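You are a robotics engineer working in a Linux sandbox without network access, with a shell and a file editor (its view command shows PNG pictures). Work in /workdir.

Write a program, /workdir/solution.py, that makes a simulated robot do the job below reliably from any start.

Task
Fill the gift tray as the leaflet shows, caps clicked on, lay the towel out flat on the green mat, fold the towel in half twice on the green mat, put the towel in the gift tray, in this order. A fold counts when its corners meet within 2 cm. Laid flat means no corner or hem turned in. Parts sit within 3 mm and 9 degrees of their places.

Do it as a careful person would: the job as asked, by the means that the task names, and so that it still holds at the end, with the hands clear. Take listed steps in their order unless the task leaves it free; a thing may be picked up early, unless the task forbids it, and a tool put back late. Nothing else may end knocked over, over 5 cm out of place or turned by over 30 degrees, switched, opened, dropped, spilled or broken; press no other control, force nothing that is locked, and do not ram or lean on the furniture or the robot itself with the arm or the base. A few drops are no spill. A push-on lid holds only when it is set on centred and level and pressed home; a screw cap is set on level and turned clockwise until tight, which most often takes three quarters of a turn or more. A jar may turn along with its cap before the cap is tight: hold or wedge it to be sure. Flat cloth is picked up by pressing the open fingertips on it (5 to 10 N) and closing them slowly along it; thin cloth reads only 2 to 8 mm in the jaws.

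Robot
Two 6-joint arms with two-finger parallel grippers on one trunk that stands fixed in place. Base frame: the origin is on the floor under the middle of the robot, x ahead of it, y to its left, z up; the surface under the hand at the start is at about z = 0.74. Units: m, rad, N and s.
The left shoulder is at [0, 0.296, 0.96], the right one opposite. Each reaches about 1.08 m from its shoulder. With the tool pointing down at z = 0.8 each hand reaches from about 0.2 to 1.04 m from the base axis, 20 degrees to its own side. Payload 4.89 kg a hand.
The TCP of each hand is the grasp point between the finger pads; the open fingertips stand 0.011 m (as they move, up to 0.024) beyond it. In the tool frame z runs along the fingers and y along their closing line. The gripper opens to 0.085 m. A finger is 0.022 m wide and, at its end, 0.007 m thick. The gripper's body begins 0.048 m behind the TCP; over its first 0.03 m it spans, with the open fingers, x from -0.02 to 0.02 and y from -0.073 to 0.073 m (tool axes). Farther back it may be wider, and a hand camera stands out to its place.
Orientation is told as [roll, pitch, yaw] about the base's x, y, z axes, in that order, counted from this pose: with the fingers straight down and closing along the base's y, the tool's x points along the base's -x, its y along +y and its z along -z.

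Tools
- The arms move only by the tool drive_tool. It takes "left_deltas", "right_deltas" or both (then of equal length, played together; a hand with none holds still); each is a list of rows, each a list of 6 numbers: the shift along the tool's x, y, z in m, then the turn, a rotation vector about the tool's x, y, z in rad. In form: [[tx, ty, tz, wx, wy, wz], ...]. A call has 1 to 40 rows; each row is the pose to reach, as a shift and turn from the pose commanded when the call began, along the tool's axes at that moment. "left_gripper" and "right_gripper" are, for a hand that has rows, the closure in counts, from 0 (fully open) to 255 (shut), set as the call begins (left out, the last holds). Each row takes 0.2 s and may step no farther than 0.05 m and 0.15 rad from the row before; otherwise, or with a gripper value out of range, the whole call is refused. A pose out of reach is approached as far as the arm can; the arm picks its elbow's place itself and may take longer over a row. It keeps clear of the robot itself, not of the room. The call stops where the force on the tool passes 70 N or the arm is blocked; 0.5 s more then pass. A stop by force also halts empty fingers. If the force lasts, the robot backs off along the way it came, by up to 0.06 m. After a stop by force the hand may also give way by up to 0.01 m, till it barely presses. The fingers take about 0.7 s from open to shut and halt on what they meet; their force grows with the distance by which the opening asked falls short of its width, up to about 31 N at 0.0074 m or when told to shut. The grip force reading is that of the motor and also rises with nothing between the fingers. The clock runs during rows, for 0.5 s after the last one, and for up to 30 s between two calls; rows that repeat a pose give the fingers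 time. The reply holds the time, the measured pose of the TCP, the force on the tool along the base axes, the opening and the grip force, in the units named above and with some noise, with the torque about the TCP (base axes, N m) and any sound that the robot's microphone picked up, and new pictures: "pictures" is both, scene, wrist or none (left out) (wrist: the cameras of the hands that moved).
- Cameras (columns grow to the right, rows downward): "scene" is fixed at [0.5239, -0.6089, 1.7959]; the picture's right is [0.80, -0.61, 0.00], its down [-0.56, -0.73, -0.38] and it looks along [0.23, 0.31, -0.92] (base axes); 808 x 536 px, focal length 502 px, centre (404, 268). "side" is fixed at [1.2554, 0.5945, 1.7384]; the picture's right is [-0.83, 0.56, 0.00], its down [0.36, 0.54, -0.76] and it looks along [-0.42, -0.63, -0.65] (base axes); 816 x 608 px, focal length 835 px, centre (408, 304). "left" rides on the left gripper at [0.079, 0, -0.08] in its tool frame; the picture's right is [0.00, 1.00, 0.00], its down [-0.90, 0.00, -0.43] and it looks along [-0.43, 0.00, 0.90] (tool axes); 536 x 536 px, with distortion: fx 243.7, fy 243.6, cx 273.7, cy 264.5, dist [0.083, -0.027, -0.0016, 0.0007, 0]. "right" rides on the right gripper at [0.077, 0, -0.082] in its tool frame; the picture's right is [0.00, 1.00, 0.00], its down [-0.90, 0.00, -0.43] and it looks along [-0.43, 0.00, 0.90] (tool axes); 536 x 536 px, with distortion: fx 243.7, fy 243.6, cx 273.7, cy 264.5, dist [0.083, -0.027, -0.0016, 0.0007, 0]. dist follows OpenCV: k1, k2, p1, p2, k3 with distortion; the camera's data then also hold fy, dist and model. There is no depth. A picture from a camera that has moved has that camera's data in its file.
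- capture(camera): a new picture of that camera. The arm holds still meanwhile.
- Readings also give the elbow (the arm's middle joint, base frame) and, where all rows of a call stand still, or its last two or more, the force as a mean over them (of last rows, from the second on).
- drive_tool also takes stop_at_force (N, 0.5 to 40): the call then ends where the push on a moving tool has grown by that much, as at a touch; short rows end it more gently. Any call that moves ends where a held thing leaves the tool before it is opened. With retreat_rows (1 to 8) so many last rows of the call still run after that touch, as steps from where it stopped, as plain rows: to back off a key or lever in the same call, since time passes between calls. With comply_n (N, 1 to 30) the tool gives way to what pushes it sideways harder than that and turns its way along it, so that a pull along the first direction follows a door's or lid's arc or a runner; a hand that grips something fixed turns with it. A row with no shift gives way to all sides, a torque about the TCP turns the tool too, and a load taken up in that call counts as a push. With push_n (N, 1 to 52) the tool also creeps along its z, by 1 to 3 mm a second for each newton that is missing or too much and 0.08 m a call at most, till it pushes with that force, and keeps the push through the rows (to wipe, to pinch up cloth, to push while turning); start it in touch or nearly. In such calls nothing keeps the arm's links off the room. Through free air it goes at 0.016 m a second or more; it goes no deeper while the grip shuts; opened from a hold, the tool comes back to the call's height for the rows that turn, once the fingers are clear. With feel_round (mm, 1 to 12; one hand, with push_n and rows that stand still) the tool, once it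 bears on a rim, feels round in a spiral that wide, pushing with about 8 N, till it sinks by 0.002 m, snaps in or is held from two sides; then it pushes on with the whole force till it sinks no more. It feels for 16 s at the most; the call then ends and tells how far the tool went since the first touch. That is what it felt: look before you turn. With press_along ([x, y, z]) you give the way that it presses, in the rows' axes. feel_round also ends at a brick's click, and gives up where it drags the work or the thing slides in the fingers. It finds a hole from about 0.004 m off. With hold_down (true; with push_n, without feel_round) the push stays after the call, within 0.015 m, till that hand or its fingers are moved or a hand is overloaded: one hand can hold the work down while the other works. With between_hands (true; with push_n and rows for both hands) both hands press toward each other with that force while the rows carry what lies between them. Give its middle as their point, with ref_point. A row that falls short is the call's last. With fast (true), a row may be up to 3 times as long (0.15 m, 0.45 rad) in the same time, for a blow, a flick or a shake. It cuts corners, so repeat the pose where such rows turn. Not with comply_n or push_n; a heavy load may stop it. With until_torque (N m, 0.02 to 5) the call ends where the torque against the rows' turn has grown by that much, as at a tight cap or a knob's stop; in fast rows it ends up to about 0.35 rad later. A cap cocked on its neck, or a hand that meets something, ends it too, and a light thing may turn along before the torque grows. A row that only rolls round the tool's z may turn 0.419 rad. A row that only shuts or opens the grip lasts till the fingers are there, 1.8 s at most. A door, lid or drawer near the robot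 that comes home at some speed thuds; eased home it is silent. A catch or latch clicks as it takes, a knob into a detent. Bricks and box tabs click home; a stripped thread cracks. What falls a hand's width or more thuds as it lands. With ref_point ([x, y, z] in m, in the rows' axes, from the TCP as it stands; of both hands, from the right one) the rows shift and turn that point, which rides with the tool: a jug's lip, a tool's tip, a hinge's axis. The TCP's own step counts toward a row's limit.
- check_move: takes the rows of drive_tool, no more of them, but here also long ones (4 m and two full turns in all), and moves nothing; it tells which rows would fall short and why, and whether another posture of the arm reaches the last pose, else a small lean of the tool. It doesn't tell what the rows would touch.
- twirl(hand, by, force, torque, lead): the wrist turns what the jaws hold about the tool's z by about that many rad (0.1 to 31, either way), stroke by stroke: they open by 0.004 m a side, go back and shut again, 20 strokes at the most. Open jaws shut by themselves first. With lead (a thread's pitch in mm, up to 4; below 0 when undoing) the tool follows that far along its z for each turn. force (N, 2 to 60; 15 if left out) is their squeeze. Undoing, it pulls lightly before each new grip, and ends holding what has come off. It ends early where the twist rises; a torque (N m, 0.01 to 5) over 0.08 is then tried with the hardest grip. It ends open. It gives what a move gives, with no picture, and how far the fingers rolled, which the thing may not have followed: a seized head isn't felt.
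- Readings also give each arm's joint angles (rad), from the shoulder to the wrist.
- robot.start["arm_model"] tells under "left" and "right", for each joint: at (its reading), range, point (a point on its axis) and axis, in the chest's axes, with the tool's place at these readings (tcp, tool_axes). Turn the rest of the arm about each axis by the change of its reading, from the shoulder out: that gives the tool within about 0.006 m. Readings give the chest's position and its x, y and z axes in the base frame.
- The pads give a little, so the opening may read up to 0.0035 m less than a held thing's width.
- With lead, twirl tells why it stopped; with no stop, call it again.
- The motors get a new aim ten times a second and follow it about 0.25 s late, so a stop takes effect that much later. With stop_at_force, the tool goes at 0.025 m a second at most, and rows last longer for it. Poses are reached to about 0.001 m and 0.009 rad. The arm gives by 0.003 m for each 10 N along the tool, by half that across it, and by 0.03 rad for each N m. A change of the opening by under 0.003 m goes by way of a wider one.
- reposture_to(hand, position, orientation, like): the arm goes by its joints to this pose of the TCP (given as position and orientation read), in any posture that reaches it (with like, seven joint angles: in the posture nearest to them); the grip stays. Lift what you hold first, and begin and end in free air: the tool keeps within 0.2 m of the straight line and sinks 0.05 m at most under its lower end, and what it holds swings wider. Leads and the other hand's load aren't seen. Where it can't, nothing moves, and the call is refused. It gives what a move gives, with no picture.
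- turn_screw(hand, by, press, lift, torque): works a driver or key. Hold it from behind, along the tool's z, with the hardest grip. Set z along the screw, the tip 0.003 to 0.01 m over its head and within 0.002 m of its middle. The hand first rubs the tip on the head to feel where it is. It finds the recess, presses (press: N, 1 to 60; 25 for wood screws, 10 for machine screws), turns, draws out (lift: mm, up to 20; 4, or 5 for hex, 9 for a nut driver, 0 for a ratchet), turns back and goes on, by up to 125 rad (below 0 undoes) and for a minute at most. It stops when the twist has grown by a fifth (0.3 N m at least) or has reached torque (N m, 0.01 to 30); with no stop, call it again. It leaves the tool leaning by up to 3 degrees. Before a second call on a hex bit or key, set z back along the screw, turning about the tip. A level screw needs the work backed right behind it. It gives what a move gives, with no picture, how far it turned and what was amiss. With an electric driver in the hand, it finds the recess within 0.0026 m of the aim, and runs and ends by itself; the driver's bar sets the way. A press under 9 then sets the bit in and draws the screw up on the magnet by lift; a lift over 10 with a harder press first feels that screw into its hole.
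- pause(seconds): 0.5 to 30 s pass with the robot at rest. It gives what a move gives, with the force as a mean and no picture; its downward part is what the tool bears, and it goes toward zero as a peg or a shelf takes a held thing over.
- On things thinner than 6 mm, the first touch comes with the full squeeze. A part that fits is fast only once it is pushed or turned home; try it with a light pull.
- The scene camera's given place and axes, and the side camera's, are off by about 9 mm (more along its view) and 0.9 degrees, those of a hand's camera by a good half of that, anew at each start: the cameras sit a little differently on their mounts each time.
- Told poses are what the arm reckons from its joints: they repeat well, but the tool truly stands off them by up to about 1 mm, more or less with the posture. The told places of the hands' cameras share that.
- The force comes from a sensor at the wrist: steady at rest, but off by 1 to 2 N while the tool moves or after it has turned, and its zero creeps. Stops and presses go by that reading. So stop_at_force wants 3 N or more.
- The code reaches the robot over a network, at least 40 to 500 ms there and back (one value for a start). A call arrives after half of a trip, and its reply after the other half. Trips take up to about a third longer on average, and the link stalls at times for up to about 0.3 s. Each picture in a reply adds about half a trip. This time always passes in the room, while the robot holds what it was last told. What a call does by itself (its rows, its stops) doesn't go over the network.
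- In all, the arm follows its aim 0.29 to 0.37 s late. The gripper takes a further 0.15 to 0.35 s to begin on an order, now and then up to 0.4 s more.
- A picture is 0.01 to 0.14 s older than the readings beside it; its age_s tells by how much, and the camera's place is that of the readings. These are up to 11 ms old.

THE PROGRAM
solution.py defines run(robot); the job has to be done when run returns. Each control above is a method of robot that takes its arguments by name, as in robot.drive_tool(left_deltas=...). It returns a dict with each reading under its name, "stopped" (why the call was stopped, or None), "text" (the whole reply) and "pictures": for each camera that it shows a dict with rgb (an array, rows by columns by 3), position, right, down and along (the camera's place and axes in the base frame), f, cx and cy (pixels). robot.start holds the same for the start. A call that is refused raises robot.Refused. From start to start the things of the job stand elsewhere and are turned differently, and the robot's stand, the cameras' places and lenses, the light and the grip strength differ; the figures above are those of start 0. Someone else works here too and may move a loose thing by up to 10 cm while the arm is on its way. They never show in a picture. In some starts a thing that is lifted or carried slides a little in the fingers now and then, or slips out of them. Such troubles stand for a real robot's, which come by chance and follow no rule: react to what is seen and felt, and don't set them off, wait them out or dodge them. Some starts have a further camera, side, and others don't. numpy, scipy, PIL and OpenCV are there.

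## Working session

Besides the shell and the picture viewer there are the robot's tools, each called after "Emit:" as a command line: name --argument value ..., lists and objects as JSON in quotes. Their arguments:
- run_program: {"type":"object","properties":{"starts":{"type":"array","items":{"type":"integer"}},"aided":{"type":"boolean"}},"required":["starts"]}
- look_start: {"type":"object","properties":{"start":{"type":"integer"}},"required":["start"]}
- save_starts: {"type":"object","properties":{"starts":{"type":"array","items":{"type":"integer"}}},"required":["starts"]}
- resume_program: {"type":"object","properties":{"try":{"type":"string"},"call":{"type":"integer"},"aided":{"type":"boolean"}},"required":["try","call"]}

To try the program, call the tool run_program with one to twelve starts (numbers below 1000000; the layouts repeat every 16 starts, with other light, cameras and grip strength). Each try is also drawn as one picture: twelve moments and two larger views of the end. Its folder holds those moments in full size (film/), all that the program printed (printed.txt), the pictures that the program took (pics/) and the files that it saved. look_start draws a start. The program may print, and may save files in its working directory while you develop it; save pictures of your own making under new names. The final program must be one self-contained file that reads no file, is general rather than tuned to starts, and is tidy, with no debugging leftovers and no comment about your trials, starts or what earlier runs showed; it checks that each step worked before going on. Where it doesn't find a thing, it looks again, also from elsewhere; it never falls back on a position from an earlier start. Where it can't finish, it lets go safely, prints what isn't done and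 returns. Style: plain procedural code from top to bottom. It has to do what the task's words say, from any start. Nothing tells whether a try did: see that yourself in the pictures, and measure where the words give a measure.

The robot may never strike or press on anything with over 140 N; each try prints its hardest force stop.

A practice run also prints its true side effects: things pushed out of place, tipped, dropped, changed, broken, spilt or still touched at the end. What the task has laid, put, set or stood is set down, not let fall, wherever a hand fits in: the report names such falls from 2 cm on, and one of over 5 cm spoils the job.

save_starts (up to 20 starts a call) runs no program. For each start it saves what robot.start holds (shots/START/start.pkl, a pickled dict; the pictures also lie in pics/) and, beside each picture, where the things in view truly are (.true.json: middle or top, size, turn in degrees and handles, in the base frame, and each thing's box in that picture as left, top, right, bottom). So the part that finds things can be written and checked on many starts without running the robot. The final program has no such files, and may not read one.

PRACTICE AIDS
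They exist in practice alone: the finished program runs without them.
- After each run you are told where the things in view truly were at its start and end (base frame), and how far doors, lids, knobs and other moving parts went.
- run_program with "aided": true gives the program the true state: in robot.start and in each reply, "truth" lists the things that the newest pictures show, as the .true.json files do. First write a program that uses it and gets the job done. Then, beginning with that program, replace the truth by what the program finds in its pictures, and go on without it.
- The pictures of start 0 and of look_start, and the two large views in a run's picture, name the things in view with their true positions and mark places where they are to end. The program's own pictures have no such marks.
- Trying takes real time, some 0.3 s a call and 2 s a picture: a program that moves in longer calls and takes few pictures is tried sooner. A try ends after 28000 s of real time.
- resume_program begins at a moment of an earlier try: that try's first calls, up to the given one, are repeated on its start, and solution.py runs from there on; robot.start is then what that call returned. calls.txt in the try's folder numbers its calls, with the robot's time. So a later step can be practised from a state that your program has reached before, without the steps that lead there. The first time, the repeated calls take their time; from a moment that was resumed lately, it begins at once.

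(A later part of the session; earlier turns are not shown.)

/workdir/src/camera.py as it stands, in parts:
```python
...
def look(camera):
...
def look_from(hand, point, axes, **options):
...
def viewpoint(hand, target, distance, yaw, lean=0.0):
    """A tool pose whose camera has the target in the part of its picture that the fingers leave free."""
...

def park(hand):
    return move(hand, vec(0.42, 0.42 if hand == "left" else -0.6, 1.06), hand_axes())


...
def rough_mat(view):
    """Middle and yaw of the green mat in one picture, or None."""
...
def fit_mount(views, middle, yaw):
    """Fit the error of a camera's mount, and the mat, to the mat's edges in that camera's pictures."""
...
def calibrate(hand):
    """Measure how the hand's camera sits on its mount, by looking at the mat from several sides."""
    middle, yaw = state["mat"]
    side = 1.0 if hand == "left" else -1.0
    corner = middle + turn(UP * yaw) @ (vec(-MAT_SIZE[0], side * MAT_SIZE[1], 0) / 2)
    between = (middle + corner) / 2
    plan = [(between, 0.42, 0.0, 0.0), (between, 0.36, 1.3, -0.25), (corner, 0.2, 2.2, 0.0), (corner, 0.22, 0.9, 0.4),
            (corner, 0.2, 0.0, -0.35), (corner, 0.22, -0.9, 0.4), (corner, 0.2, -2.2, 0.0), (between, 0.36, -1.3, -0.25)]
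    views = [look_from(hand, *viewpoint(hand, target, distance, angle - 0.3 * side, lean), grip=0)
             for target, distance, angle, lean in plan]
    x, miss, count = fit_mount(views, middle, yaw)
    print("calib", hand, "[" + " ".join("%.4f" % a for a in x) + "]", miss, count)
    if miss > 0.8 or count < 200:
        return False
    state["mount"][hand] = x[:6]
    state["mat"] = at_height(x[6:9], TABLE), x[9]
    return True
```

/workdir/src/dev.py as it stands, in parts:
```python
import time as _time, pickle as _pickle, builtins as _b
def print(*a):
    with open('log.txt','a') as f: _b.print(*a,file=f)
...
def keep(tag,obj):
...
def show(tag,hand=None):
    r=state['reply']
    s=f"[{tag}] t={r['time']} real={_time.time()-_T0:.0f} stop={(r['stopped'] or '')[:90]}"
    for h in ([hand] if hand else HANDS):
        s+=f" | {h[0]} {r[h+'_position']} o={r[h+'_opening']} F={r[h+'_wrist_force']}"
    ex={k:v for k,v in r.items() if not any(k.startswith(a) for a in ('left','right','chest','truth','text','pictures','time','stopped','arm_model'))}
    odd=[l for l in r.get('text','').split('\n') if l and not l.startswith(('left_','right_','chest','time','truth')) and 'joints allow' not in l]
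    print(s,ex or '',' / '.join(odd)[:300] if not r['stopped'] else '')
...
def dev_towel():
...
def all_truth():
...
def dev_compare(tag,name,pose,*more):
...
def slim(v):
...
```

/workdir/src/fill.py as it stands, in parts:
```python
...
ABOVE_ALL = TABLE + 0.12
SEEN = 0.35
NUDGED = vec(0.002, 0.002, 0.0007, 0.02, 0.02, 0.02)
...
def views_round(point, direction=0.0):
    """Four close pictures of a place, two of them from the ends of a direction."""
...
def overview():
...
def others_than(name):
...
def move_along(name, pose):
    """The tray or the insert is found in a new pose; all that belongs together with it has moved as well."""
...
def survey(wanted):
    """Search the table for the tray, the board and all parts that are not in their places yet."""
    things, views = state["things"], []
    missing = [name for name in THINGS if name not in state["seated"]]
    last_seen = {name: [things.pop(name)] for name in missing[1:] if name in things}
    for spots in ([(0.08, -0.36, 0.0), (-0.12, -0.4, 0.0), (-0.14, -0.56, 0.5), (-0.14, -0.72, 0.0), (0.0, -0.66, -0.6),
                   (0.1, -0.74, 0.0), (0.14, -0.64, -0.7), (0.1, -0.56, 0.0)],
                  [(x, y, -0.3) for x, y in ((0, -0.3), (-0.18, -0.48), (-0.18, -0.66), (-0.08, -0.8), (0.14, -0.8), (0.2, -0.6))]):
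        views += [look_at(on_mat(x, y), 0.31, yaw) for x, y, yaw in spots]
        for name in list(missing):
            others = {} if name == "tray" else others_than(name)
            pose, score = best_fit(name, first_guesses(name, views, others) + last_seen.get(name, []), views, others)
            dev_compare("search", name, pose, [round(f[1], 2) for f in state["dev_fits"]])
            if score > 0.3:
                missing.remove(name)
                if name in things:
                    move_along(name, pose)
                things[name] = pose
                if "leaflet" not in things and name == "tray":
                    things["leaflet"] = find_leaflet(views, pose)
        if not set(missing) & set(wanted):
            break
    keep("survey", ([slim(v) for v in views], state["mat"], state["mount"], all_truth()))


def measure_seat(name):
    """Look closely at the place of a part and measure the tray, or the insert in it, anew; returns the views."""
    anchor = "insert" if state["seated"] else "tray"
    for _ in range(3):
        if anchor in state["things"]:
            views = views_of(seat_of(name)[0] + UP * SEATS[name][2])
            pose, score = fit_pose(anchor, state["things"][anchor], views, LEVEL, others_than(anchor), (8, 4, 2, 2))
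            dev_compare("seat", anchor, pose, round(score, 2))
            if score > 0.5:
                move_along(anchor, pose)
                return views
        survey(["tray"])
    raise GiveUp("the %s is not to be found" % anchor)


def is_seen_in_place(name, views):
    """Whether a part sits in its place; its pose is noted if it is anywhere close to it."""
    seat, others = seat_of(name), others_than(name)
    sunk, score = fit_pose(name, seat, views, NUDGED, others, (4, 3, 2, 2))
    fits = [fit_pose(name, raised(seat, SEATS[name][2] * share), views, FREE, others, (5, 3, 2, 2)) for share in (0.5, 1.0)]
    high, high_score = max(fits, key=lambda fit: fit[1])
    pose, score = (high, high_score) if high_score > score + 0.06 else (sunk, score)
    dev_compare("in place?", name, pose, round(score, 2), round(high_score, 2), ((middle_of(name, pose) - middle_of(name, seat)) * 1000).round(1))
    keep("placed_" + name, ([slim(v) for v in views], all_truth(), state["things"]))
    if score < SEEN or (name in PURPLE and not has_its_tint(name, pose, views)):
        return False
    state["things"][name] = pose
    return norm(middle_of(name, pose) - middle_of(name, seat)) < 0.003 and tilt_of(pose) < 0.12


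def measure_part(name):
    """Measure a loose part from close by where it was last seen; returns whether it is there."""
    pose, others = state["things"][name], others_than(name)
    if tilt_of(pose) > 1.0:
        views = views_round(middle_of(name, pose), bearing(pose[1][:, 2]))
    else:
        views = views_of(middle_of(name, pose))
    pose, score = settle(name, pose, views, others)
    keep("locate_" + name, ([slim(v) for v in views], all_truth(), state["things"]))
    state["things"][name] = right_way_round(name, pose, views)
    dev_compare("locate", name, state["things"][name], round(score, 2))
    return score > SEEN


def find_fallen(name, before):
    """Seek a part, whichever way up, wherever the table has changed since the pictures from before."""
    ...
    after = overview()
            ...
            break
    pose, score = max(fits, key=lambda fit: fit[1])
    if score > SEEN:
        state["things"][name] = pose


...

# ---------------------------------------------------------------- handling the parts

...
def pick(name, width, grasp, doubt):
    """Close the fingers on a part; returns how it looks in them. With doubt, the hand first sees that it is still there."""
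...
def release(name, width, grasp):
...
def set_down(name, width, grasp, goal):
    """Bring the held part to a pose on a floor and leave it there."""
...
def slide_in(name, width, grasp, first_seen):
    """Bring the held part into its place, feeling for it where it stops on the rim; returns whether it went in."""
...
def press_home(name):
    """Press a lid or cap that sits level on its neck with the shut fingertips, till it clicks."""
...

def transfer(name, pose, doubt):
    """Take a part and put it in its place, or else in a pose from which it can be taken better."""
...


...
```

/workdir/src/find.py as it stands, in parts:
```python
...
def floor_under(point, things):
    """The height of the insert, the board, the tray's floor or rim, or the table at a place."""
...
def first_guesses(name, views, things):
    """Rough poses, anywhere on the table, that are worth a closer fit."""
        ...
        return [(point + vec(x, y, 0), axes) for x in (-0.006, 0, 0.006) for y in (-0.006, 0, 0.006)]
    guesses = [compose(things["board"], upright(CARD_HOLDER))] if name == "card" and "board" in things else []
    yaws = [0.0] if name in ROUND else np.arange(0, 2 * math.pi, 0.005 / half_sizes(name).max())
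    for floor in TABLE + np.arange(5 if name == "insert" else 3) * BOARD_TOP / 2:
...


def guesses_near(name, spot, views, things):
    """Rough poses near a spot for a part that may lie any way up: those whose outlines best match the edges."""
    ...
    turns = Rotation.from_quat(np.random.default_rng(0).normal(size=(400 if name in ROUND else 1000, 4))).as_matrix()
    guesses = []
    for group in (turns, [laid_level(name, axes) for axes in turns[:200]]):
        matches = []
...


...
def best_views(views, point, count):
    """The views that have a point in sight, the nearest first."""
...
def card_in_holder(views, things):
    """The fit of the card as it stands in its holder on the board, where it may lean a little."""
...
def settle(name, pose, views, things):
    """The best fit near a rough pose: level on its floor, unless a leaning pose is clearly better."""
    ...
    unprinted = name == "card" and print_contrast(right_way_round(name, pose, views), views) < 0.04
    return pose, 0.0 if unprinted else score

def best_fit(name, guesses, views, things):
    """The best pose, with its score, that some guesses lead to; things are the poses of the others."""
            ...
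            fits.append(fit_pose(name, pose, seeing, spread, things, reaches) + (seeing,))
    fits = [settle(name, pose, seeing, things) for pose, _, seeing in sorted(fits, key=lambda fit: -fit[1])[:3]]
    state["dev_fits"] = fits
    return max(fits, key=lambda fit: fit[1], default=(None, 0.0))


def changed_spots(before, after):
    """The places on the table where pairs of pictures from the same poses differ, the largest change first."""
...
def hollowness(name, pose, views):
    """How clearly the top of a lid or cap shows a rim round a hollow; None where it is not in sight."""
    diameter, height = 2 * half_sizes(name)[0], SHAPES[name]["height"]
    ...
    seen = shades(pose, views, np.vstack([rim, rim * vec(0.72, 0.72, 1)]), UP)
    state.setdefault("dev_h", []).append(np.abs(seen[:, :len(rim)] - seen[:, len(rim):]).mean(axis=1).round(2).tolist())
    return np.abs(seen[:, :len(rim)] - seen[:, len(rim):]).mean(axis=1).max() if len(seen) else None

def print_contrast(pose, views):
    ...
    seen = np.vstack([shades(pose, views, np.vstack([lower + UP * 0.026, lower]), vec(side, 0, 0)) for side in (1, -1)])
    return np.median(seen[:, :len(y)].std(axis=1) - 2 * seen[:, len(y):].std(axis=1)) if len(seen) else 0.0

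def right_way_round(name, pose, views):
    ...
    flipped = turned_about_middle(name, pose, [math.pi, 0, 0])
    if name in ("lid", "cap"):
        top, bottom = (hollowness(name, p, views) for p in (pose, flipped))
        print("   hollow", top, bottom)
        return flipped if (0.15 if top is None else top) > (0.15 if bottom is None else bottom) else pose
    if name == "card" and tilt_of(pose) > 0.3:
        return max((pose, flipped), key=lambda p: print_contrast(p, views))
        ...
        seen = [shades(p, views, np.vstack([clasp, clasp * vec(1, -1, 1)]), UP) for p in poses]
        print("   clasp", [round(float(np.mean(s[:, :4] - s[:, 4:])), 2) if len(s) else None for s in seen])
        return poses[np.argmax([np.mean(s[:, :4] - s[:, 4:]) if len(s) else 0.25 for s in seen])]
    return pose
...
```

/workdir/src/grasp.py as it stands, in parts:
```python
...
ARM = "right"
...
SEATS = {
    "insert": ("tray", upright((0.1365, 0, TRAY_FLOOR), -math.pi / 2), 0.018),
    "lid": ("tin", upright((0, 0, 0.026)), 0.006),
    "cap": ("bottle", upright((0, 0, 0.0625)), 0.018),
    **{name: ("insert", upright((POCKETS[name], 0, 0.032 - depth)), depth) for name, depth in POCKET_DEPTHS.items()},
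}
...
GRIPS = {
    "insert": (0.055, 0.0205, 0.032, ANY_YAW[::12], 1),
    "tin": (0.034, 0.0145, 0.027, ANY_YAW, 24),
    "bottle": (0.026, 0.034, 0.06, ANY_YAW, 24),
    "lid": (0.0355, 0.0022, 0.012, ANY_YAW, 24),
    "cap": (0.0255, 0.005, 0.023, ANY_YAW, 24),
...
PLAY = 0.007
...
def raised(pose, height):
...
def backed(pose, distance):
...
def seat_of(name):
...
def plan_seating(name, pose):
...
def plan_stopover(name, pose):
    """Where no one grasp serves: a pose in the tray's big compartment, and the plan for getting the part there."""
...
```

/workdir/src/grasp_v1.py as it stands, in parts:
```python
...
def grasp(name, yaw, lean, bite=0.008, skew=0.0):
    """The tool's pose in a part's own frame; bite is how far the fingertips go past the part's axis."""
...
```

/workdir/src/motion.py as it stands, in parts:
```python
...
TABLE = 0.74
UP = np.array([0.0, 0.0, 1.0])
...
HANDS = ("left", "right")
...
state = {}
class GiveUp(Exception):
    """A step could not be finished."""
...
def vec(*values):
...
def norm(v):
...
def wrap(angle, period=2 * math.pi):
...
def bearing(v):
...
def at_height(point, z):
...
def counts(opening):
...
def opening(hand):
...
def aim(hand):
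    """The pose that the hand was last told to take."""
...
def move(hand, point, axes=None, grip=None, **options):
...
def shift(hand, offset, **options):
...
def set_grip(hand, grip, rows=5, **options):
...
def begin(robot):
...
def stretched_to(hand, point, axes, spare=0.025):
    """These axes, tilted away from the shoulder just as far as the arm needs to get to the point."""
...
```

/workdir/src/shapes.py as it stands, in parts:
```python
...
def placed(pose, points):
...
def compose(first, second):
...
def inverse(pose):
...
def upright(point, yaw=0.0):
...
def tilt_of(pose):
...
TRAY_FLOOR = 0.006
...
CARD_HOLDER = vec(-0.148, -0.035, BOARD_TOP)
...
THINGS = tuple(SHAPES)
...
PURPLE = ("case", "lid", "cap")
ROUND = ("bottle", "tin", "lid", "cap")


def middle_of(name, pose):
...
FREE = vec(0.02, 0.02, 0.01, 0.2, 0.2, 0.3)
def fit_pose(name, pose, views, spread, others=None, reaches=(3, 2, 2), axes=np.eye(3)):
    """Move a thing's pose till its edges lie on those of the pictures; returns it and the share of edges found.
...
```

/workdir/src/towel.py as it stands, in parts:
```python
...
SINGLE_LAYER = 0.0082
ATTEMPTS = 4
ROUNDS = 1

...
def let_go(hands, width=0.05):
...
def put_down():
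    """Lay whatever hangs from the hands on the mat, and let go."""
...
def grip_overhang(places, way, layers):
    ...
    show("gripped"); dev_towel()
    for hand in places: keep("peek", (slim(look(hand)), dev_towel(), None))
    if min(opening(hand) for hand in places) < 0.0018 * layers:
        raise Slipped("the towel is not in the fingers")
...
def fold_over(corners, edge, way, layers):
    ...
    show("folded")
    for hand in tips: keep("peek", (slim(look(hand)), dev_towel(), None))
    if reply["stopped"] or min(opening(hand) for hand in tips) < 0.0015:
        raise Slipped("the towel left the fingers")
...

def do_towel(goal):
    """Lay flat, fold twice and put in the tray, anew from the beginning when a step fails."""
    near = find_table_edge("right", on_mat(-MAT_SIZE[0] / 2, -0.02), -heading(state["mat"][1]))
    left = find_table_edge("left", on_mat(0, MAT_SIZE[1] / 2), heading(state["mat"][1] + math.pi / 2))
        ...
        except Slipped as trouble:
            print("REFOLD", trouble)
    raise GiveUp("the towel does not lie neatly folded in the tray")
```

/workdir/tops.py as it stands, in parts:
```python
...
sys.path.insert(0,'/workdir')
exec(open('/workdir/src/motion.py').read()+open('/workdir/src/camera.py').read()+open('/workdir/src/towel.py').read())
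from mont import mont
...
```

```bash
cd /workdir; python - <<'E'
p='src/find.py'; s=open(p).read()
s=s.replace('''    state.setdefault("dev_h", []).append(np.abs(seen[:, :len(rim)] - seen[:, len(rim):]).mean(axis=1).round(2).tolist())
    return np.abs(seen[:, :len(rim)] - seen[:, len(rim):]).mean(axis=1).max() if len(seen) else None''','''    return np.median(np.abs(seen[:, :len(rim)] - seen[:, len(rim):]).mean(axis=1)) if len(seen) else 0.21''')
s=s.replace('''round a hollow; None where it is not in sight."""''','''round a hollow; a middling value where it is not in sight."""''')
a=s.index('''        top, bottom = (hollowness'''); b=s.index('''    if name == "card" and tilt_of(pose) > 0.3''')
s=s[:a]+'''        return min((pose, flipped), key=lambda p: hollowness(name, p, views))
'''+s[b:]
s=s.replace("return np.median(seen[:, :len(y)].std(axis=1) - 2 * seen[:, len(y):].std(axis=1)) if len(seen) else 0.0","return np.max(seen[:, :len(y)].std(axis=1) - 2 * seen[:, len(y):].std(axis=1), initial=-1.0)")
s=s.replace("return pose, 0.0 if unprinted else score","return pose, score / 2 if unprinted else score")
s=s.replace('''        print("   clasp", [round(float(np.mean(s[:, :4] - s[:, 4:])), 2) if len(s) else None for s in seen])
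''','')
s=s.replace('''    fits = [settle(name, pose, seeing, things) for pose, _, seeing in sorted(fits, key=lambda fit: -fit[1])[:3]]
''','''    fits = [settle(name, pose, seeing, things) for pose, _, seeing in sorted(fits, key=lambda fit: -fit[1])[:3]]
    if name == "card" and "board" in things:
        fits.append(card_in_holder(best_views(views, placed(things["board"], CARD_HOLDER), 4), things))
''')
s=s.replace('''    guesses = [compose(things["board"], upright(CARD_HOLDER))] if name == "card" and "board" in things else []
''','''    guesses = []
''')
open(p,'w').write(s)

p='src/fill.py'; s=open(p).read()
s=s.replace("SEEN = 0.35","SEEN = 0.28")
s=s.replace("            if score > 0.3:\n                missing.remove","            if score > SEEN:\n                missing.remove")
s=s.replace("            if score > 0.5:\n                move_along(anchor","            if score > 0.45:\n                move_along(anchor")
a=s.index("def is_seen_in_place"); b=s.index("def measure_part")
s=s[:a]+'''def is_seen_at_seat(name, views):
    """Whether a part shows in its place or a little above it; its pose is noted then."""
    seat, others = seat_of(name), others_than(name)
    sunk, score = fit_pose(name, seat, views, NUDGED, others, (4, 3, 2, 2))
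    fits = [fit_pose(name, raised(seat, SEATS[name][2] * share), views, FREE, others, (5, 3, 2, 2)) for share in (0.5, 1.0)]
    pose, score = max(fits + [(sunk, score + 0.1)], key=lambda fit: fit[1])
    dev_compare("in place?", name, pose, round(score, 2), ((middle_of(name, pose) - middle_of(name, seat)) * 1000).round(1))
    keep("placed_" + name, ([slim(v) for v in views], all_truth(), state["things"]))
    if score > 0.5:
        state["things"][name] = pose
    return score > 0.5


def is_in_place(name):
    """Whether a part, as it was last seen, is level and as deep in its place as it goes."""
    pose, seat = state["things"][name], seat_of(name)
    offset = middle_of(name, pose) - middle_of(name, seat)
    twist = wrap(bearing(pose[1][:, 0]) - bearing(seat[1][:, 0]), 2 * math.pi / GRIPS[name][4])
    return norm(offset) < 0.006 and offset[2] < 0.0035 and max(tilt_of(pose), abs(twist)) < 0.14


'''+s[b:]
a=s.index("def find_fallen"); b=s.index("# ---------------------------------------------------------------- handling the parts")
s=s[:a]+'''def find_fallen(name):
    """Seek a part, whichever way up, wherever the table has changed since the last part was taken."""
    before, taken_from = state["before"]
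    others, fits = others_than(name), [(None, 0.0)]
    after = overview()
    keep("change_" + name, ([slim(v) for v in before], [slim(v) for v in after], all_truth(), state["things"], state["mat"]))
    spots = changed_spots(before, after)
    print("   spots", np.round(spots, 3).tolist())
    for spot in sorted(spots, key=lambda spot: norm((spot - taken_from)[:2]) < 0.03):
        views = views_round(at_height(spot, floor_under(spot, others) + 0.01))
        guesses = first_guesses(name, views, others) if name == "insert" else guesses_near(name, spot, views, others)
        fits.append(best_fit(name, guesses, views, others))
        keep("fallen_" + name, ([slim(v) for v in views], all_truth(), state["things"], spot))
        dev_compare("fallen", name, fits[-1][0], [round(f[1], 2) for f in state["dev_fits"]])
        if fits[-1][1] > 0.48:
            break
    pose, score = max(fits, key=lambda fit: fit[1])
    if score > SEEN:
        state["things"][name] = pose


def locate(name, searches):
    """Measure a loose part, after one search upon another till it is there."""
    for search in searches + ["everywhere", "fallen", "everywhere"]:
        if search == "everywhere":
            survey([name])
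        elif search == "fallen" and "before" in state:
            find_fallen(name)
        if name in state["things"] and measure_part(name):
            return
    raise GiveUp("the %s is nowhere to be seen" % name)


'''+s[b:]
a=s.index("def transfer"); 
s=s[:a]+'''def transfer(name, doubt):
    """Take a part and put it in its place, or else where it can be taken better; returns whether it went in."""
    pose = state["things"][name]
    goal, plan = seat_of(name), plan_seating(name, pose)
    seating = plan is not None
    if not seating:
        goal, plan = plan_stopover(name, pose)
        print("   stopover", np.round(goal[1][:, 2], 2))
    _, width, taking, leaving = plan
    print("   plan %.1f" % plan[0], width, "take", compose(pose, taking)[1][:, 2].round(2), "leave", compose(goal, leaving)[1][:, 2].round(2))
    state["before"] = overview(), middle_of(name, pose)
    first_seen = pick(name, width, taking, doubt)
    state.update(lifted=True, snapped=False)
    if seating and slide_in(name, width, leaving, compose(first_seen, compose(taking, inverse(leaving)))):
        state["things"][name] = seat_of(name)
        release(name, width, leaving)
        return True
    set_down(name, width, *((taking, pose) if seating else (leaving, goal)))
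    return False


def free_hand():
    """After a mishap: set down what may still be in the fingers, open them a little and draw back."""
    if opening(ARM) > 0.0012 and state["lifted"]:
        shift(ARM, UP * (TABLE - aim(ARM)[0][2]), step=0.004, stop_at_force=4)
    set_grip(ARM, counts(opening(ARM) + PLAY), rows=4)
    point, axes = backed(aim(ARM), 0.05)
    move(ARM, point, stretched_to(ARM, point, axes, 0.004), step=0.015, rest=10)


def fit_part(name):
    """Bring a part into its place, anew until it is seen to sit there, and a lid or cap until it has clicked."""
    searches, doubt, went_in, presses = ["there"], True, False, 0
    for _ in range(9):
        views = measure_seat(name)
        if not (went_in and is_seen_at_seat(name, views)):
            locate(name, searches)
        if is_in_place(name):
            if name not in CLICKING or state["snapped"] or presses == 2:
                return state["seated"].append(name)
            press_home(name)
            went_in, presses = True, presses + 1
            continue
        try:
            went_in = state["lifted"] = False
            went_in = transfer(name, doubt)
            searches, doubt = ["fallen"] if went_in else ["there", "fallen"], True
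        except Slipped as trouble:
            print("SLIP", trouble)
            free_hand()
            searches, doubt = (["fallen"], True) if state["lifted"] else (["there"], False) if doubt else ([], True)
    raise GiveUp("the %s does not sit in its place" % name)
'''
s=s.replace('name in ("lid", "cap")','name in CLICKING')
open(p,'w').write(s)
p='src/shapes.py'; s=open(p).read()
s=s.replace('''ROUND = ("bottle", "tin", "lid", "cap")
''','''ROUND = ("bottle", "tin", "lid", "cap")
CLICKING = ("lid", "cap")
''')
open(p,'w').write(s)
p='src/find.py'; s=open(p).read()
s=s.replace('name in ("lid", "cap")','name in CLICKING')
open(p,'w').write(s)
p='src/grasp.py'; s=open(p).read()
s=s.replace("upright((0.1365, 0, TRAY_FLOOR)","upright((0.137, 0, TRAY_FLOOR)")
open(p,'w').write(s)
p='src/camera.py'; s=open(p).read()
s=s.replace('''    x, miss, count = fit_mount(views, middle, yaw)
''','''    park(hand)
    x, miss, count = fit_mount(views, middle, yaw)
''')
s+='''

def find_mat():
    """Find the mat, with the fixed camera or else with a hand's, and measure both hand cameras on it."""
    for hand in HANDS:
        park(hand)
    for side in (None, 0.0, -0.15, 0.15):
        view = look("scene") if side is None else look_from("left", *viewpoint("left", vec(0.78, side, TABLE), 0.5, 0.0))
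        state["mat"] = rough_mat(view)
        if state["mat"] and all(calibrate(hand) for hand in HANDS):
            return
    raise GiveUp("the mat is not to be seen")
'''
open(p,'w').write(s)
p='src/towel.py'; s=open(p).read()
s=s.replace("ATTEMPTS = 4\nROUNDS = 1","ATTEMPTS = 7\nROUNDS = 3")
s=s.replace('''    for hand in places: keep("peek", (slim(look(hand)), dev_towel(), None))
''','').replace('''    for hand in tips: keep("peek", (slim(look(hand)), dev_towel(), None))
''','')
s=s.replace('''def do_towel(goal):
    """Lay flat, fold twice and put in the tray, anew from the beginning when a step fails."""
''','''def do_towel():
    """Lay flat, fold twice and put in the tray, anew from the beginning when a step fails."""
    goal = placed(state["things"]["tray"], (-0.032, 0, TRAY_FLOOR))
''')
s=s.replace('''            print("REFOLD", trouble)
    raise''','''            print("REFOLD", trouble)
    put_down()
    raise''')
open(p,'w').write(s)
open('src/main.py','w').write('''

# ---------------------------------------------------------------- the job

PARTS = ("insert", "tin", "bottle", "lid", "cap", "card", "case")


def run(robot):
    begin(robot)
    try:
        find_mat()
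        survey(THINGS)
        for name in PARTS:
            print("=====", name)
            fit_part(name)
        print("===== towel")
        do_towel()
    except (GiveUp, robot.Refused) as trouble:
        left = ["the %s is not in its place" % name for name in PARTS if name not in state["seated"]]
        print("Not done (%s): %s." % (trouble, ", ".join(left + ["the towel is not folded in the tray"])))
        let_go(HANDS)
    for hand in HANDS:
        park(hand)
    show("end")
''')
E
sed -i 's/^def print(\*a):/def print(*a):\n    if str(a[0]).startswith("Not done"): _b.print(*a)/' src/dev.py
sed -i "s/if l and not l.startswith(('left_','right_','chest','time','truth'))/if l and not l.startswith(('left_','right_','chest','time','truth','hardest','stops so'))/; s/'time','stopped','arm_model'))}/'time','stopped','arm_model','hardest','stops so'))}/" src/dev.py
./build.sh motion.py camera.py shapes.py find.py grasp.py fill.py towel.py dev.py main.py
(timeout 500 python t5.py 0 > o0.txt 2>&1 & timeout 500 python t5.py 1 > o1.txt 2>&1; wait); cat o0.txt o1.txt | grep -v 's $'
```

```text
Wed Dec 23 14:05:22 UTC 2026
050_start0 7s  card 0.52!(e2.5 y0 t4 [0.52, 0.22, 0.38, 0.5])
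020_start5 8s  card 0.57!(e2.7 y-1 t4 [0.57, 0.3, 0.57, 0.57])
020_start24 8s  board 0.43!(e3.8 y-1 t0 [0.43, 0.39, 0.43])
017_start0 8s  card 0.44!(e2.1 y-0 t3 [0.42, 0.42, 0.21, 0.44])
017_start6 7s  board 0.42 card 0.61!(e1.3 y0 t4 [0.61, 0.38, 0.61, 0.61])
017_start24 8s  board 0.4 card 0.42!(e3.8 y-5 t3 [0.42, 0.37, 0.42, 0.42])
050_start1 7s  board 0.4 card 0.55!(e3.0 y-0 t6 [0.24, 0.24, 0.24, 0.55])
020_start1 8s  board 0.41
020_start4 8s  tin 0.6!(e1.8 y0 t5 [0.6, 0.6, 0.6])
020_start9 7s  card 0.44!(e1.1 y-0 t5 [0.44, 0.44, 0.36, 0.44])
020_start11 7s  card 0.61!(e2.2 y-0 t4 [0.61, 0.23, 0.61, 0.61])
020_start31 8s  card 0.63!(e2.1 y-0 t4 [0.63, 0.23, 0.63, 0.63])
018_start31 8s  tin NONE[0.3, 0.19, 0.18]
```

```bash
cd /workdir; ./build.sh motion.py camera.py shapes.py find.py grasp.py fill.py towel.py dev.py main.py; python lint.py -u; grep -n "ATTEMPTS =\|ROUNDS =\|^SEEN" solution.py
```

```text
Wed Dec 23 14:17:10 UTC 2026
unused: ['layout', 'run', 'snap', 'towel_truth']
1149:SEEN = 0.28
1515:ATTEMPTS = 7
1516:ROUNDS = 3
```

Emit:
run_program --starts '[32,33,34,35,36,37,38,39,40,41,42,47]' --aided true

```text
start 32: the program ran to its end; ended at 951 s after 279 calls; force stops 0; side effects: none; picture: runs/051_start32/film.png
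truly, at the start (base frame, m): cork insert middle [0.847, -0.646, 0.767], turned 107.0 degrees; mist bottle middle [0.756, -0.546, 0.791], turned 159.0 degrees; balm tin middle [0.651, -0.702, 0.756], turned 46.0 degrees; gift case middle [1.01, -0.596, 0.749], turned -92.0 degrees; gift card middle [0.654, -0.639, 0.777], turned -176.0 degrees; mist cap middle [0.584, -0.561, 0.751], turned -78.0 degrees; balm lid middle [0.684, -0.562, 0.757], turned 59.0 degrees; towel middle [0.761, -0.026, 0.76], its own corners [[0.688, -0.082, 0.77], [0.635, -0.018, 0.743], [0.684, -0.01, 0.757], [0.85, -0.112, 0.75]], 28% lying open; green mat top [0.775, -0.04, 0.74], turned 90.0 degrees; gift tray top [0.753, -0.395, 0.746], turned -90.0 degrees; gift board middle [0.799, -0.595, 0.75], turned -176.0 degrees
truly, at the end (base frame, m): cork insert middle [0.923, -0.394, 0.762], turned -90.0 degrees; mist bottle middle [0.923, -0.455, 0.796], turned 117.0 degrees; balm tin middle [0.923, -0.406, 0.782], turned 111.0 degrees; gift case middle [0.923, -0.354, 0.78], turned -90.0 degrees; gift card middle [0.924, -0.317, 0.786], turned -90.0 degrees; mist cap middle [0.923, -0.455, 0.83], turned -94.0 degrees; balm lid middle [0.923, -0.406, 0.798], turned 103.0 degrees; towel middle [0.744, -0.395, 0.76], its own corners [[0.639, -0.451, 0.761], [0.65, -0.461, 0.769], [0.641, -0.453, 0.749], [0.641, -0.454, 0.756]], 26% lying open; green mat top [0.775, -0.04, 0.74], turned 90.0 degrees; gift tray top [0.753, -0.395, 0.746], turned -90.0 degrees

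start 33: the program ran to its end; ended at 1086 s after 324 calls; force stops 0; side effects: none; picture: runs/051_start33/film.png
truly, at the start (base frame, m): cork insert middle [0.854, -0.766, 0.764], turned 122.0 degrees; mist bottle middle [0.686, -0.744, 0.78], turned -60.0 degrees; balm tin middle [0.899, -0.581, 0.767], turned 97.0 degrees; gift case middle [0.995, -0.568, 0.749], turned -15.0 degrees; gift card middle [0.637, -0.685, 0.777], turned -180.0 degrees; mist cap middle [0.591, -0.591, 0.751], turned -101.0 degrees; balm lid middle [0.83, -0.616, 0.757], turned -142.0 degrees; towel middle [0.741, -0.078, 0.76], its own corners [[0.652, -0.103, 0.772], [0.629, -0.022, 0.743], [0.679, -0.021, 0.751], [0.788, -0.197, 0.755]], 28% lying open; green mat top [0.775, -0.09, 0.74], turned 90.0 degrees; gift tray top [0.753, -0.445, 0.746], turned -90.0 degrees; gift tray middle [0.785, -0.445, 0.752], turned -90.0 degrees; gift board middle [0.785, -0.65, 0.75], turned -180.0 degrees
truly, at the end (base frame, m): cork insert middle [0.921, -0.446, 0.762], turned -89.0 degrees; mist bottle middle [0.922, -0.508, 0.796], turned -85.0 degrees; balm tin middle [0.921, -0.457, 0.782], turned 149.0 degrees; gift case middle [0.92, -0.406, 0.78], turned -89.0 degrees; gift card middle [0.92, -0.37, 0.786], turned -90.0 degrees; mist cap middle [0.922, -0.508, 0.83], turned -117.0 degrees; balm lid middle [0.921, -0.457, 0.798], turned -80.0 degrees; towel middle [0.75, -0.451, 0.761], its own corners [[0.648, -0.504, 0.749], [0.646, -0.503, 0.755], [0.643, -0.504, 0.762], [0.652, -0.516, 0.769]], 26% lying open; green mat top [0.775, -0.09, 0.74], turned 90.0 degrees; gift tray top [0.753, -0.445, 0.746], turned -90.0 degrees

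start 34: the program ran to its end; ended at 868 s after 255 calls; force stops 0; side effects: none; picture: runs/051_start34/film.png
truly, at the start (base frame, m): cork insert middle [0.85, -0.686, 0.767], turned -180.0 degrees; mist bottle middle [0.678, -0.644, 0.791], turned -76.0 degrees; balm tin middle [0.79, -0.623, 0.767], turned 26.0 degrees; gift case middle [0.97, -0.621, 0.755], turned 176.0 degrees; gift card middle [0.637, -0.685, 0.777], turned -180.0 degrees; mist cap middle [0.613, -0.74, 0.751], turned 151.0 degrees; balm lid middle [0.728, -0.783, 0.746], turned 163.0 degrees; towel middle [0.742, -0.054, 0.761], its own corners [[0.653, -0.069, 0.771], [0.639, 0.015, 0.743], [0.703, 0.036, 0.782], [0.768, -0.171, 0.752]], 26% lying open; green mat top [0.775, -0.09, 0.74], turned 90.0 degrees; gift tray top [0.753, -0.445, 0.746], turned -90.0 degrees; gift board middle [0.785, -0.65, 0.75], turned -180.0 degrees; gift tray middle [0.785, -0.445, 0.752], turned -90.0 degrees
truly, at the end (base frame, m): cork insert middle [0.922, -0.448, 0.762], turned -90.0 degrees; mist bottle middle [0.922, -0.51, 0.796], turned -110.0 degrees; balm tin middle [0.922, -0.461, 0.782], turned 40.0 degrees; gift case middle [0.922, -0.409, 0.78], turned -90.0 degrees; gift card middle [0.923, -0.372, 0.786], turned -90.0 degrees; mist cap middle [0.922, -0.51, 0.83], turned -114.0 degrees; balm lid middle [0.922, -0.461, 0.798], turned 162.0 degrees; towel middle [0.751, -0.449, 0.759], its own corners [[0.643, -0.505, 0.762], [0.654, -0.51, 0.771], [0.649, -0.506, 0.749], [0.644, -0.505, 0.757]], 27% lying open; green mat top [0.775, -0.09, 0.74], turned 90.0 degrees; gift tray top [0.753, -0.446, 0.746], turned -90.0 degrees

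start 35: the program ran to its end; ended at 982 s after 303 calls; force stops 0; side effects: none; picture: runs/051_start35/film.png
truly, at the start (base frame, m): cork insert middle [0.807, -0.712, 0.767], turned -178.0 degrees; mist bottle middle [0.599, -0.689, 0.78], turned -178.0 degrees; balm tin middle [0.794, -0.605, 0.767], turned -1.0 degrees; gift case middle [0.953, -0.647, 0.76], turned 152.0 degrees; gift card middle [0.637, -0.685, 0.777], turned 180.0 degrees; mist cap middle [0.631, -0.764, 0.751], turned 67.0 degrees; balm lid middle [0.77, -0.827, 0.746], turned -163.0 degrees; towel middle [0.765, -0.079, 0.76], its own corners [[0.669, -0.087, 0.769], [0.657, -0.011, 0.743], [0.71, -0.02, 0.754], [0.807, -0.194, 0.744]], 28% lying open; gift tray top [0.753, -0.445, 0.746], turned -90.0 degrees
truly, at the end (base frame, m): cork insert middle [0.925, -0.443, 0.762], turned -90.0 degrees; mist bottle middle [0.925, -0.505, 0.796], turned 141.0 degrees; balm tin middle [0.926, -0.455, 0.782], turned 10.0 degrees; gift case middle [0.925, -0.402, 0.78], turned -90.0 degrees; gift card middle [0.925, -0.367, 0.786], turned -90.0 degrees; mist cap middle [0.925, -0.505, 0.83], turned 109.0 degrees; balm lid middle [0.926, -0.455, 0.798], turned -171.0 degrees; towel middle [0.747, -0.447, 0.76], its own corners [[0.64, -0.504, 0.762], [0.65, -0.508, 0.773], [0.647, -0.507, 0.749], [0.647, -0.504, 0.754]], 26% lying open; green mat top [0.775, -0.09, 0.74], turned 90.0 degrees; gift tray top [0.755, -0.445, 0.746], turned -90.0 degrees

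start 36: the program ran to its end; ended at 912 s after 271 calls; force stops 0; side effects: none; picture: runs/051_start36/film.png
truly, at the start (base frame, m): cork insert middle [0.773, -0.73, 0.756], turned -167.0 degrees; mist bottle middle [1.022, -0.528, 0.78], turned 139.0 degrees; balm tin middle [1.025, -0.635, 0.756], turned 166.0 degrees; gift case middle [0.95, -0.643, 0.76], turned 103.0 degrees; gift card middle [0.687, -0.635, 0.777], turned -180.0 degrees; mist cap middle [0.633, -0.587, 0.753], turned -98.0 degrees; balm lid middle [0.82, -0.616, 0.757], turned 121.0 degrees; towel middle [0.832, 0.036, 0.761], its own corners [[0.734, -0.079, 0.744], [0.711, 0.072, 0.743], [0.769, 0.104, 0.781], [0.9, -0.063, 0.743]], 29% lying open; green mat top [0.825, -0.04, 0.74], turned 90.0 degrees; gift tray top [0.803, -0.395, 0.746], turned -90.0 degrees
truly, at the end (base frame, m): cork insert middle [0.971, -0.397, 0.762], turned -89.0 degrees; mist bottle middle [0.972, -0.459, 0.796], turned 90.0 degrees; balm tin middle [0.972, -0.409, 0.782], turned 148.0 degrees; gift case middle [0.97, -0.357, 0.78], turned -89.0 degrees; gift card middle [0.97, -0.321, 0.786], turned -89.0 degrees; mist cap middle [0.972, -0.459, 0.83], turned -156.0 degrees; balm lid middle [0.972, -0.409, 0.798], turned 106.0 degrees; towel middle [0.798, -0.404, 0.759], its own corners [[0.695, -0.461, 0.75], [0.692, -0.46, 0.757], [0.691, -0.46, 0.763], [0.701, -0.466, 0.777]], 26% lying open; green mat top [0.825, -0.04, 0.74], turned 90.0 degrees; gift tray top [0.803, -0.396, 0.746], turned -90.0 degrees

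start 37: the program ran to its end; ended at 1115 s after 325 calls; force stops 0; side effects: none; picture: runs/051_start37/film.png
truly, at the start (base frame, m): cork insert middle [0.9, -0.686, 0.767], turned -180.0 degrees; mist bottle middle [0.725, -0.69, 0.791], turned -33.0 degrees; balm tin middle [0.855, -0.754, 0.756], turned 28.0 degrees; gift case middle [1.038, -0.652, 0.749], turned 125.0 degrees; gift card middle [0.687, -0.685, 0.777], turned -180.0 degrees; mist cap middle [0.772, -0.621, 0.762], turned -159.0 degrees; balm lid middle [0.833, -0.587, 0.757], turned 171.0 degrees; towel middle [0.845, -0.15, 0.761], its own corners [[0.759, -0.184, 0.771], [0.726, -0.11, 0.743], [0.779, -0.092, 0.772], [0.89, -0.255, 0.751]], 27% lying open; green mat top [0.825, -0.09, 0.74], turned 90.0 degrees; gift tray top [0.803, -0.445, 0.746], turned -90.0 degrees
truly, at the end (base frame, m): cork insert middle [0.976, -0.445, 0.762], turned -90.0 degrees; mist bottle middle [0.976, -0.508, 0.796], turned -4.0 degrees; balm tin middle [0.976, -0.456, 0.782], turned 91.0 degrees; gift case middle [0.798, -0.445, 0.755], turned 90.0 degrees; gift card middle [0.975, -0.369, 0.786], turned -90.0 degrees; mist cap middle [0.976, -0.508, 0.83], turned 149.0 degrees; balm lid middle [0.976, -0.456, 0.798], turned 146.0 degrees; towel middle [0.845, -0.15, 0.761], its own corners [[0.759, -0.184, 0.771], [0.726, -0.11, 0.743], [0.779, -0.092, 0.772], [0.89, -0.255, 0.751]], 27% lying open; green mat top [0.825, -0.09, 0.74], turned 90.0 degrees; gift tray top [0.806, -0.444, 0.746], turned -90.0 degrees
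Not done (the case does not sit in its place): the case is not in its place, the towel is not folded in the tray.

start 38: the program ran to its end; ended at 953 s after 269 calls; force stops 0; side effects: none; picture: runs/051_start38/film.png
truly, at the start (base frame, m): cork insert middle [0.85, -0.686, 0.767], turned -180.0 degrees; mist bottle middle [0.716, -0.767, 0.78], turned -76.0 degrees; balm tin middle [0.895, -0.754, 0.756], turned 126.0 degrees; gift case middle [0.643, -0.621, 0.76], turned -21.0 degrees; gift card middle [0.637, -0.685, 0.777], turned -180.0 degrees; mist cap middle [0.992, -0.598, 0.751], turned 141.0 degrees; balm lid middle [0.686, -0.719, 0.757], turned 84.0 degrees; towel middle [0.752, -0.051, 0.761], its own corners [[0.66, -0.083, 0.77], [0.633, -0.006, 0.743], [0.69, 0.033, 0.766], [0.804, -0.162, 0.752]], 27% lying open; green mat top [0.775, -0.09, 0.74], turned 90.0 degrees; gift tray top [0.753, -0.445, 0.746], turned -90.0 degrees
truly, at the end (base frame, m): cork insert middle [0.923, -0.443, 0.762], turned -90.0 degrees; mist bottle middle [0.923, -0.505, 0.796], turned -99.0 degrees; balm tin middle [0.924, -0.455, 0.782], turned -169.0 degrees; gift case middle [0.922, -0.402, 0.78], turned -90.0 degrees; gift card middle [0.923, -0.367, 0.786], turned -90.0 degrees; mist cap middle [0.923, -0.505, 0.83], turned 121.0 degrees; balm lid middle [0.924, -0.455, 0.798], turned 31.0 degrees; towel middle [0.747, -0.445, 0.76], its own corners [[0.641, -0.494, 0.749], [0.643, -0.498, 0.756], [0.639, -0.498, 0.763], [0.652, -0.504, 0.779]], 26% lying open; green mat top [0.775, -0.09, 0.74], turned 90.0 degrees; gift tray top [0.753, -0.445, 0.746], turned -90.0 degrees

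start 39: the program ran to its end; ended at 972 s after 306 calls; force stops 0; side effects: none; picture: runs/051_start39/film.png
truly, at the start (base frame, m): cork insert middle [0.895, -0.677, 0.767], turned -1.0 degrees; mist bottle middle [0.594, -0.63, 0.78], turned -131.0 degrees; balm tin middle [0.59, -0.694, 0.756], turned -3.0 degrees; gift case middle [0.827, -0.753, 0.749], turned -89.0 degrees; gift card middle [0.637, -0.685, 0.777], turned -180.0 degrees; mist cap middle [0.924, -0.588, 0.762], turned -155.0 degrees; balm lid middle [0.754, -0.78, 0.746], turned 58.0 degrees; towel middle [0.804, -0.105, 0.76], its own corners [[0.706, -0.102, 0.77], [0.714, -0.018, 0.743], [0.761, -0.036, 0.752], [0.811, -0.228, 0.75]], 27% lying open; green mat top [0.775, -0.09, 0.74], turned 90.0 degrees; gift tray top [0.753, -0.445, 0.746], turned -90.0 degrees
truly, at the end (base frame, m): cork insert middle [0.932, -0.457, 0.762], turned -91.0 degrees; mist bottle middle [0.931, -0.519, 0.796], turned -154.0 degrees; balm tin middle [0.931, -0.47, 0.782], turned -49.0 degrees; gift case middle [0.932, -0.416, 0.78], turned -90.0 degrees; gift card middle [0.933, -0.381, 0.786], turned -91.0 degrees; mist cap middle [0.931, -0.519, 0.83], turned -95.0 degrees; balm lid middle [0.931, -0.47, 0.798], turned 144.0 degrees; towel middle [0.757, -0.455, 0.76], its own corners [[0.653, -0.515, 0.761], [0.663, -0.523, 0.77], [0.655, -0.513, 0.749], [0.655, -0.514, 0.755]], 26% lying open; green mat top [0.775, -0.09, 0.74], turned 90.0 degrees; gift tray top [0.762, -0.453, 0.746], turned -91.0 degrees

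start 40: the program ran to its end; ended at 941 s after 292 calls; force stops 0; side effects: none; picture: runs/051_start40/film.png
truly, at the start (base frame, m): cork insert middle [0.884, -0.691, 0.767], turned 16.0 degrees; mist bottle middle [0.676, -0.675, 0.791], turned -57.0 degrees; balm tin middle [0.75, -0.76, 0.756], turned 64.0 degrees; gift case middle [1.002, -0.601, 0.749], turned 20.0 degrees; gift card middle [0.637, -0.685, 0.777], turned -180.0 degrees; mist cap middle [0.657, -0.581, 0.762], turned 98.0 degrees; balm lid middle [0.735, -0.655, 0.757], turned 29.0 degrees; towel middle [0.779, -0.147, 0.76], its own corners [[0.7, -0.186, 0.771], [0.658, -0.115, 0.743], [0.708, -0.106, 0.753], [0.841, -0.253, 0.752]], 26% lying open; green mat top [0.775, -0.09, 0.74], turned 90.0 degrees; gift tray top [0.753, -0.445, 0.746], turned -90.0 degrees
truly, at the end (base frame, m): cork insert middle [0.922, -0.443, 0.762], turned -90.0 degrees; mist bottle middle [0.922, -0.505, 0.796], turned -84.0 degrees; balm tin middle [0.921, -0.456, 0.782], turned 122.0 degrees; gift case middle [0.921, -0.403, 0.78], turned -90.0 degrees; gift card middle [0.923, -0.367, 0.786], turned -90.0 degrees; mist cap middle [0.922, -0.505, 0.83], turned 103.0 degrees; balm lid middle [0.921, -0.456, 0.798], turned 21.0 degrees; towel middle [0.745, -0.441, 0.76], its own corners [[0.64, -0.499, 0.749], [0.641, -0.5, 0.756], [0.642, -0.5, 0.761], [0.652, -0.509, 0.772]], 26% lying open; green mat top [0.775, -0.09, 0.74], turned 90.0 degrees; gift tray top [0.753, -0.445, 0.746], turned -90.0 degrees

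start 41: the program ran to its end; ended at 1027 s after 299 calls; force stops 0; side effects: none; picture: runs/051_start41/film.png
truly, at the start (base frame, m): cork insert middle [0.856, -0.736, 0.762], turned -150.0 degrees; mist bottle middle [0.671, -0.598, 0.791], turned -3.0 degrees; balm tin middle [0.617, -0.568, 0.767], turned 59.0 degrees; gift case middle [0.987, -0.568, 0.749], turned 160.0 degrees; gift card middle [0.637, -0.635, 0.777], turned -180.0 degrees; mist cap middle [0.59, -0.638, 0.753], turned -82.0 degrees; balm lid middle [0.702, -0.754, 0.746], turned 153.0 degrees; towel middle [0.815, -0.017, 0.76], its own corners [[0.709, -0.053, 0.757], [0.699, 0.033, 0.743], [0.747, 0.031, 0.752], [0.891, -0.101, 0.746]], 26% lying open; green mat top [0.775, -0.04, 0.74], turned 90.0 degrees; gift tray top [0.753, -0.395, 0.746], turned -90.0 degrees; gift board middle [0.785, -0.6, 0.75], turned -180.0 degrees; gift tray middle [0.785, -0.395, 0.752], turned -90.0 degrees
truly, at the end (base frame, m): cork insert middle [0.929, -0.4, 0.762], turned -89.0 degrees; mist bottle middle [0.93, -0.462, 0.796], turned -34.0 degrees; balm tin middle [0.929, -0.412, 0.782], turned 70.0 degrees; gift case middle [0.987, -0.568, 0.749], turned 160.0 degrees; gift card middle [0.769, -0.451, 0.747], turned -24.0 degrees; mist cap middle [0.93, -0.462, 0.83], turned 177.0 degrees; balm lid middle [0.929, -0.412, 0.798], turned -113.0 degrees; towel middle [0.815, -0.017, 0.76], its own corners [[0.709, -0.053, 0.757], [0.699, 0.033, 0.743], [0.747, 0.031, 0.752], [0.891, -0.101, 0.746]], 26% lying open; green mat top [0.775, -0.04, 0.74], turned 90.0 degrees; gift tray top [0.759, -0.403, 0.746], turned -89.0 degrees
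Not done (the card does not sit in its place): the card is not in its place, the case is not in its place, the towel is not folded in the tray.

start 42: the program ran to its end; ended at 1258 s after 367 calls; force stops 0; side effects: none; picture: runs/051_start42/film.png
truly, at the start (base frame, m): cork insert middle [1.028, -0.635, 0.764], turned 72.0 degrees; mist bottle middle [0.796, -0.668, 0.791], turned 2.0 degrees; balm tin middle [0.875, -0.735, 0.756], turned 180.0 degrees; gift case middle [0.913, -0.553, 0.76], turned 47.0 degrees; gift card middle [0.69, -0.642, 0.777], turned -177.0 degrees; mist cap middle [0.727, -0.725, 0.751], turned -121.0 degrees; balm lid middle [0.748, -0.575, 0.757], turned -92.0 degrees; towel middle [0.851, 0.026, 0.759], its own corners [[0.759, 0.039, 0.769], [0.76, 0.113, 0.743], [0.807, 0.098, 0.753], [0.85, -0.099, 0.75]], 27% lying open; green mat top [0.825, -0.04, 0.74], turned 90.0 degrees; gift tray top [0.803, -0.395, 0.746], turned -90.0 degrees
truly, at the end (base frame, m): cork insert middle [0.973, -0.393, 0.762], turned -89.0 degrees; mist bottle middle [0.974, -0.454, 0.796], turned 38.0 degrees; balm tin middle [0.974, -0.405, 0.782], turned -172.0 degrees; gift case middle [0.971, -0.352, 0.78], turned -88.0 degrees; gift card middle [0.971, -0.317, 0.786], turned -89.0 degrees; mist cap middle [0.974, -0.454, 0.83], turned -109.0 degrees; balm lid middle [0.974, -0.405, 0.798], turned -125.0 degrees; towel middle [0.801, -0.401, 0.76], its own corners [[0.696, -0.452, 0.761], [0.701, -0.461, 0.771], [0.699, -0.459, 0.749], [0.696, -0.455, 0.754]], 26% lying open; green mat top [0.825, -0.04, 0.74], turned 90.0 degrees; gift tray top [0.804, -0.394, 0.746], turned -90.0 degrees

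start 47: the program ran to its end; ended at 1091 s after 325 calls; force stops 0; side effects: none; picture: runs/051_start47/film.png
truly, at the start (base frame, m): cork insert middle [0.853, -0.739, 0.766], turned 128.0 degrees; mist bottle middle [0.719, -0.77, 0.78], turned 57.0 degrees; balm tin middle [0.594, -0.75, 0.756], turned -97.0 degrees; gift case middle [0.794, -0.595, 0.76], turned -93.0 degrees; gift card middle [0.637, -0.685, 0.777], turned -180.0 degrees; mist cap middle [0.583, -0.609, 0.753], turned 101.0 degrees; balm lid middle [0.732, -0.622, 0.757], turned -115.0 degrees; towel middle [0.818, -0.09, 0.759], its own corners [[0.726, -0.09, 0.772], [0.72, -0.01, 0.743], [0.774, -0.032, 0.757], [0.823, -0.211, 0.754]], 28% lying open; green mat top [0.775, -0.09, 0.74], turned 90.0 degrees; gift tray top [0.753, -0.445, 0.746], turned -90.0 degrees; gift tray middle [0.785, -0.445, 0.752], turned -90.0 degrees; gift board middle [0.785, -0.65, 0.75], turned -180.0 degrees
truly, at the end (base frame, m): cork insert middle [0.923, -0.446, 0.762], turned -90.0 degrees; mist bottle middle [0.923, -0.509, 0.796], turned 38.0 degrees; balm tin middle [0.923, -0.458, 0.782], turned -17.0 degrees; gift case middle [0.922, -0.406, 0.78], turned -90.0 degrees; gift card middle [0.922, -0.37, 0.786], turned -90.0 degrees; mist cap middle [0.923, -0.509, 0.83], turned 23.0 degrees; balm lid middle [0.923, -0.458, 0.798], turned -42.0 degrees; towel middle [0.745, -0.445, 0.76], its own corners [[0.64, -0.502, 0.749], [0.642, -0.506, 0.76], [0.64, -0.505, 0.766], [0.652, -0.515, 0.77]], 26% lying open; green mat top [0.775, -0.09, 0.74], turned 90.0 degrees; gift tray top [0.755, -0.446, 0.746], turned -90.0 degrees
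```

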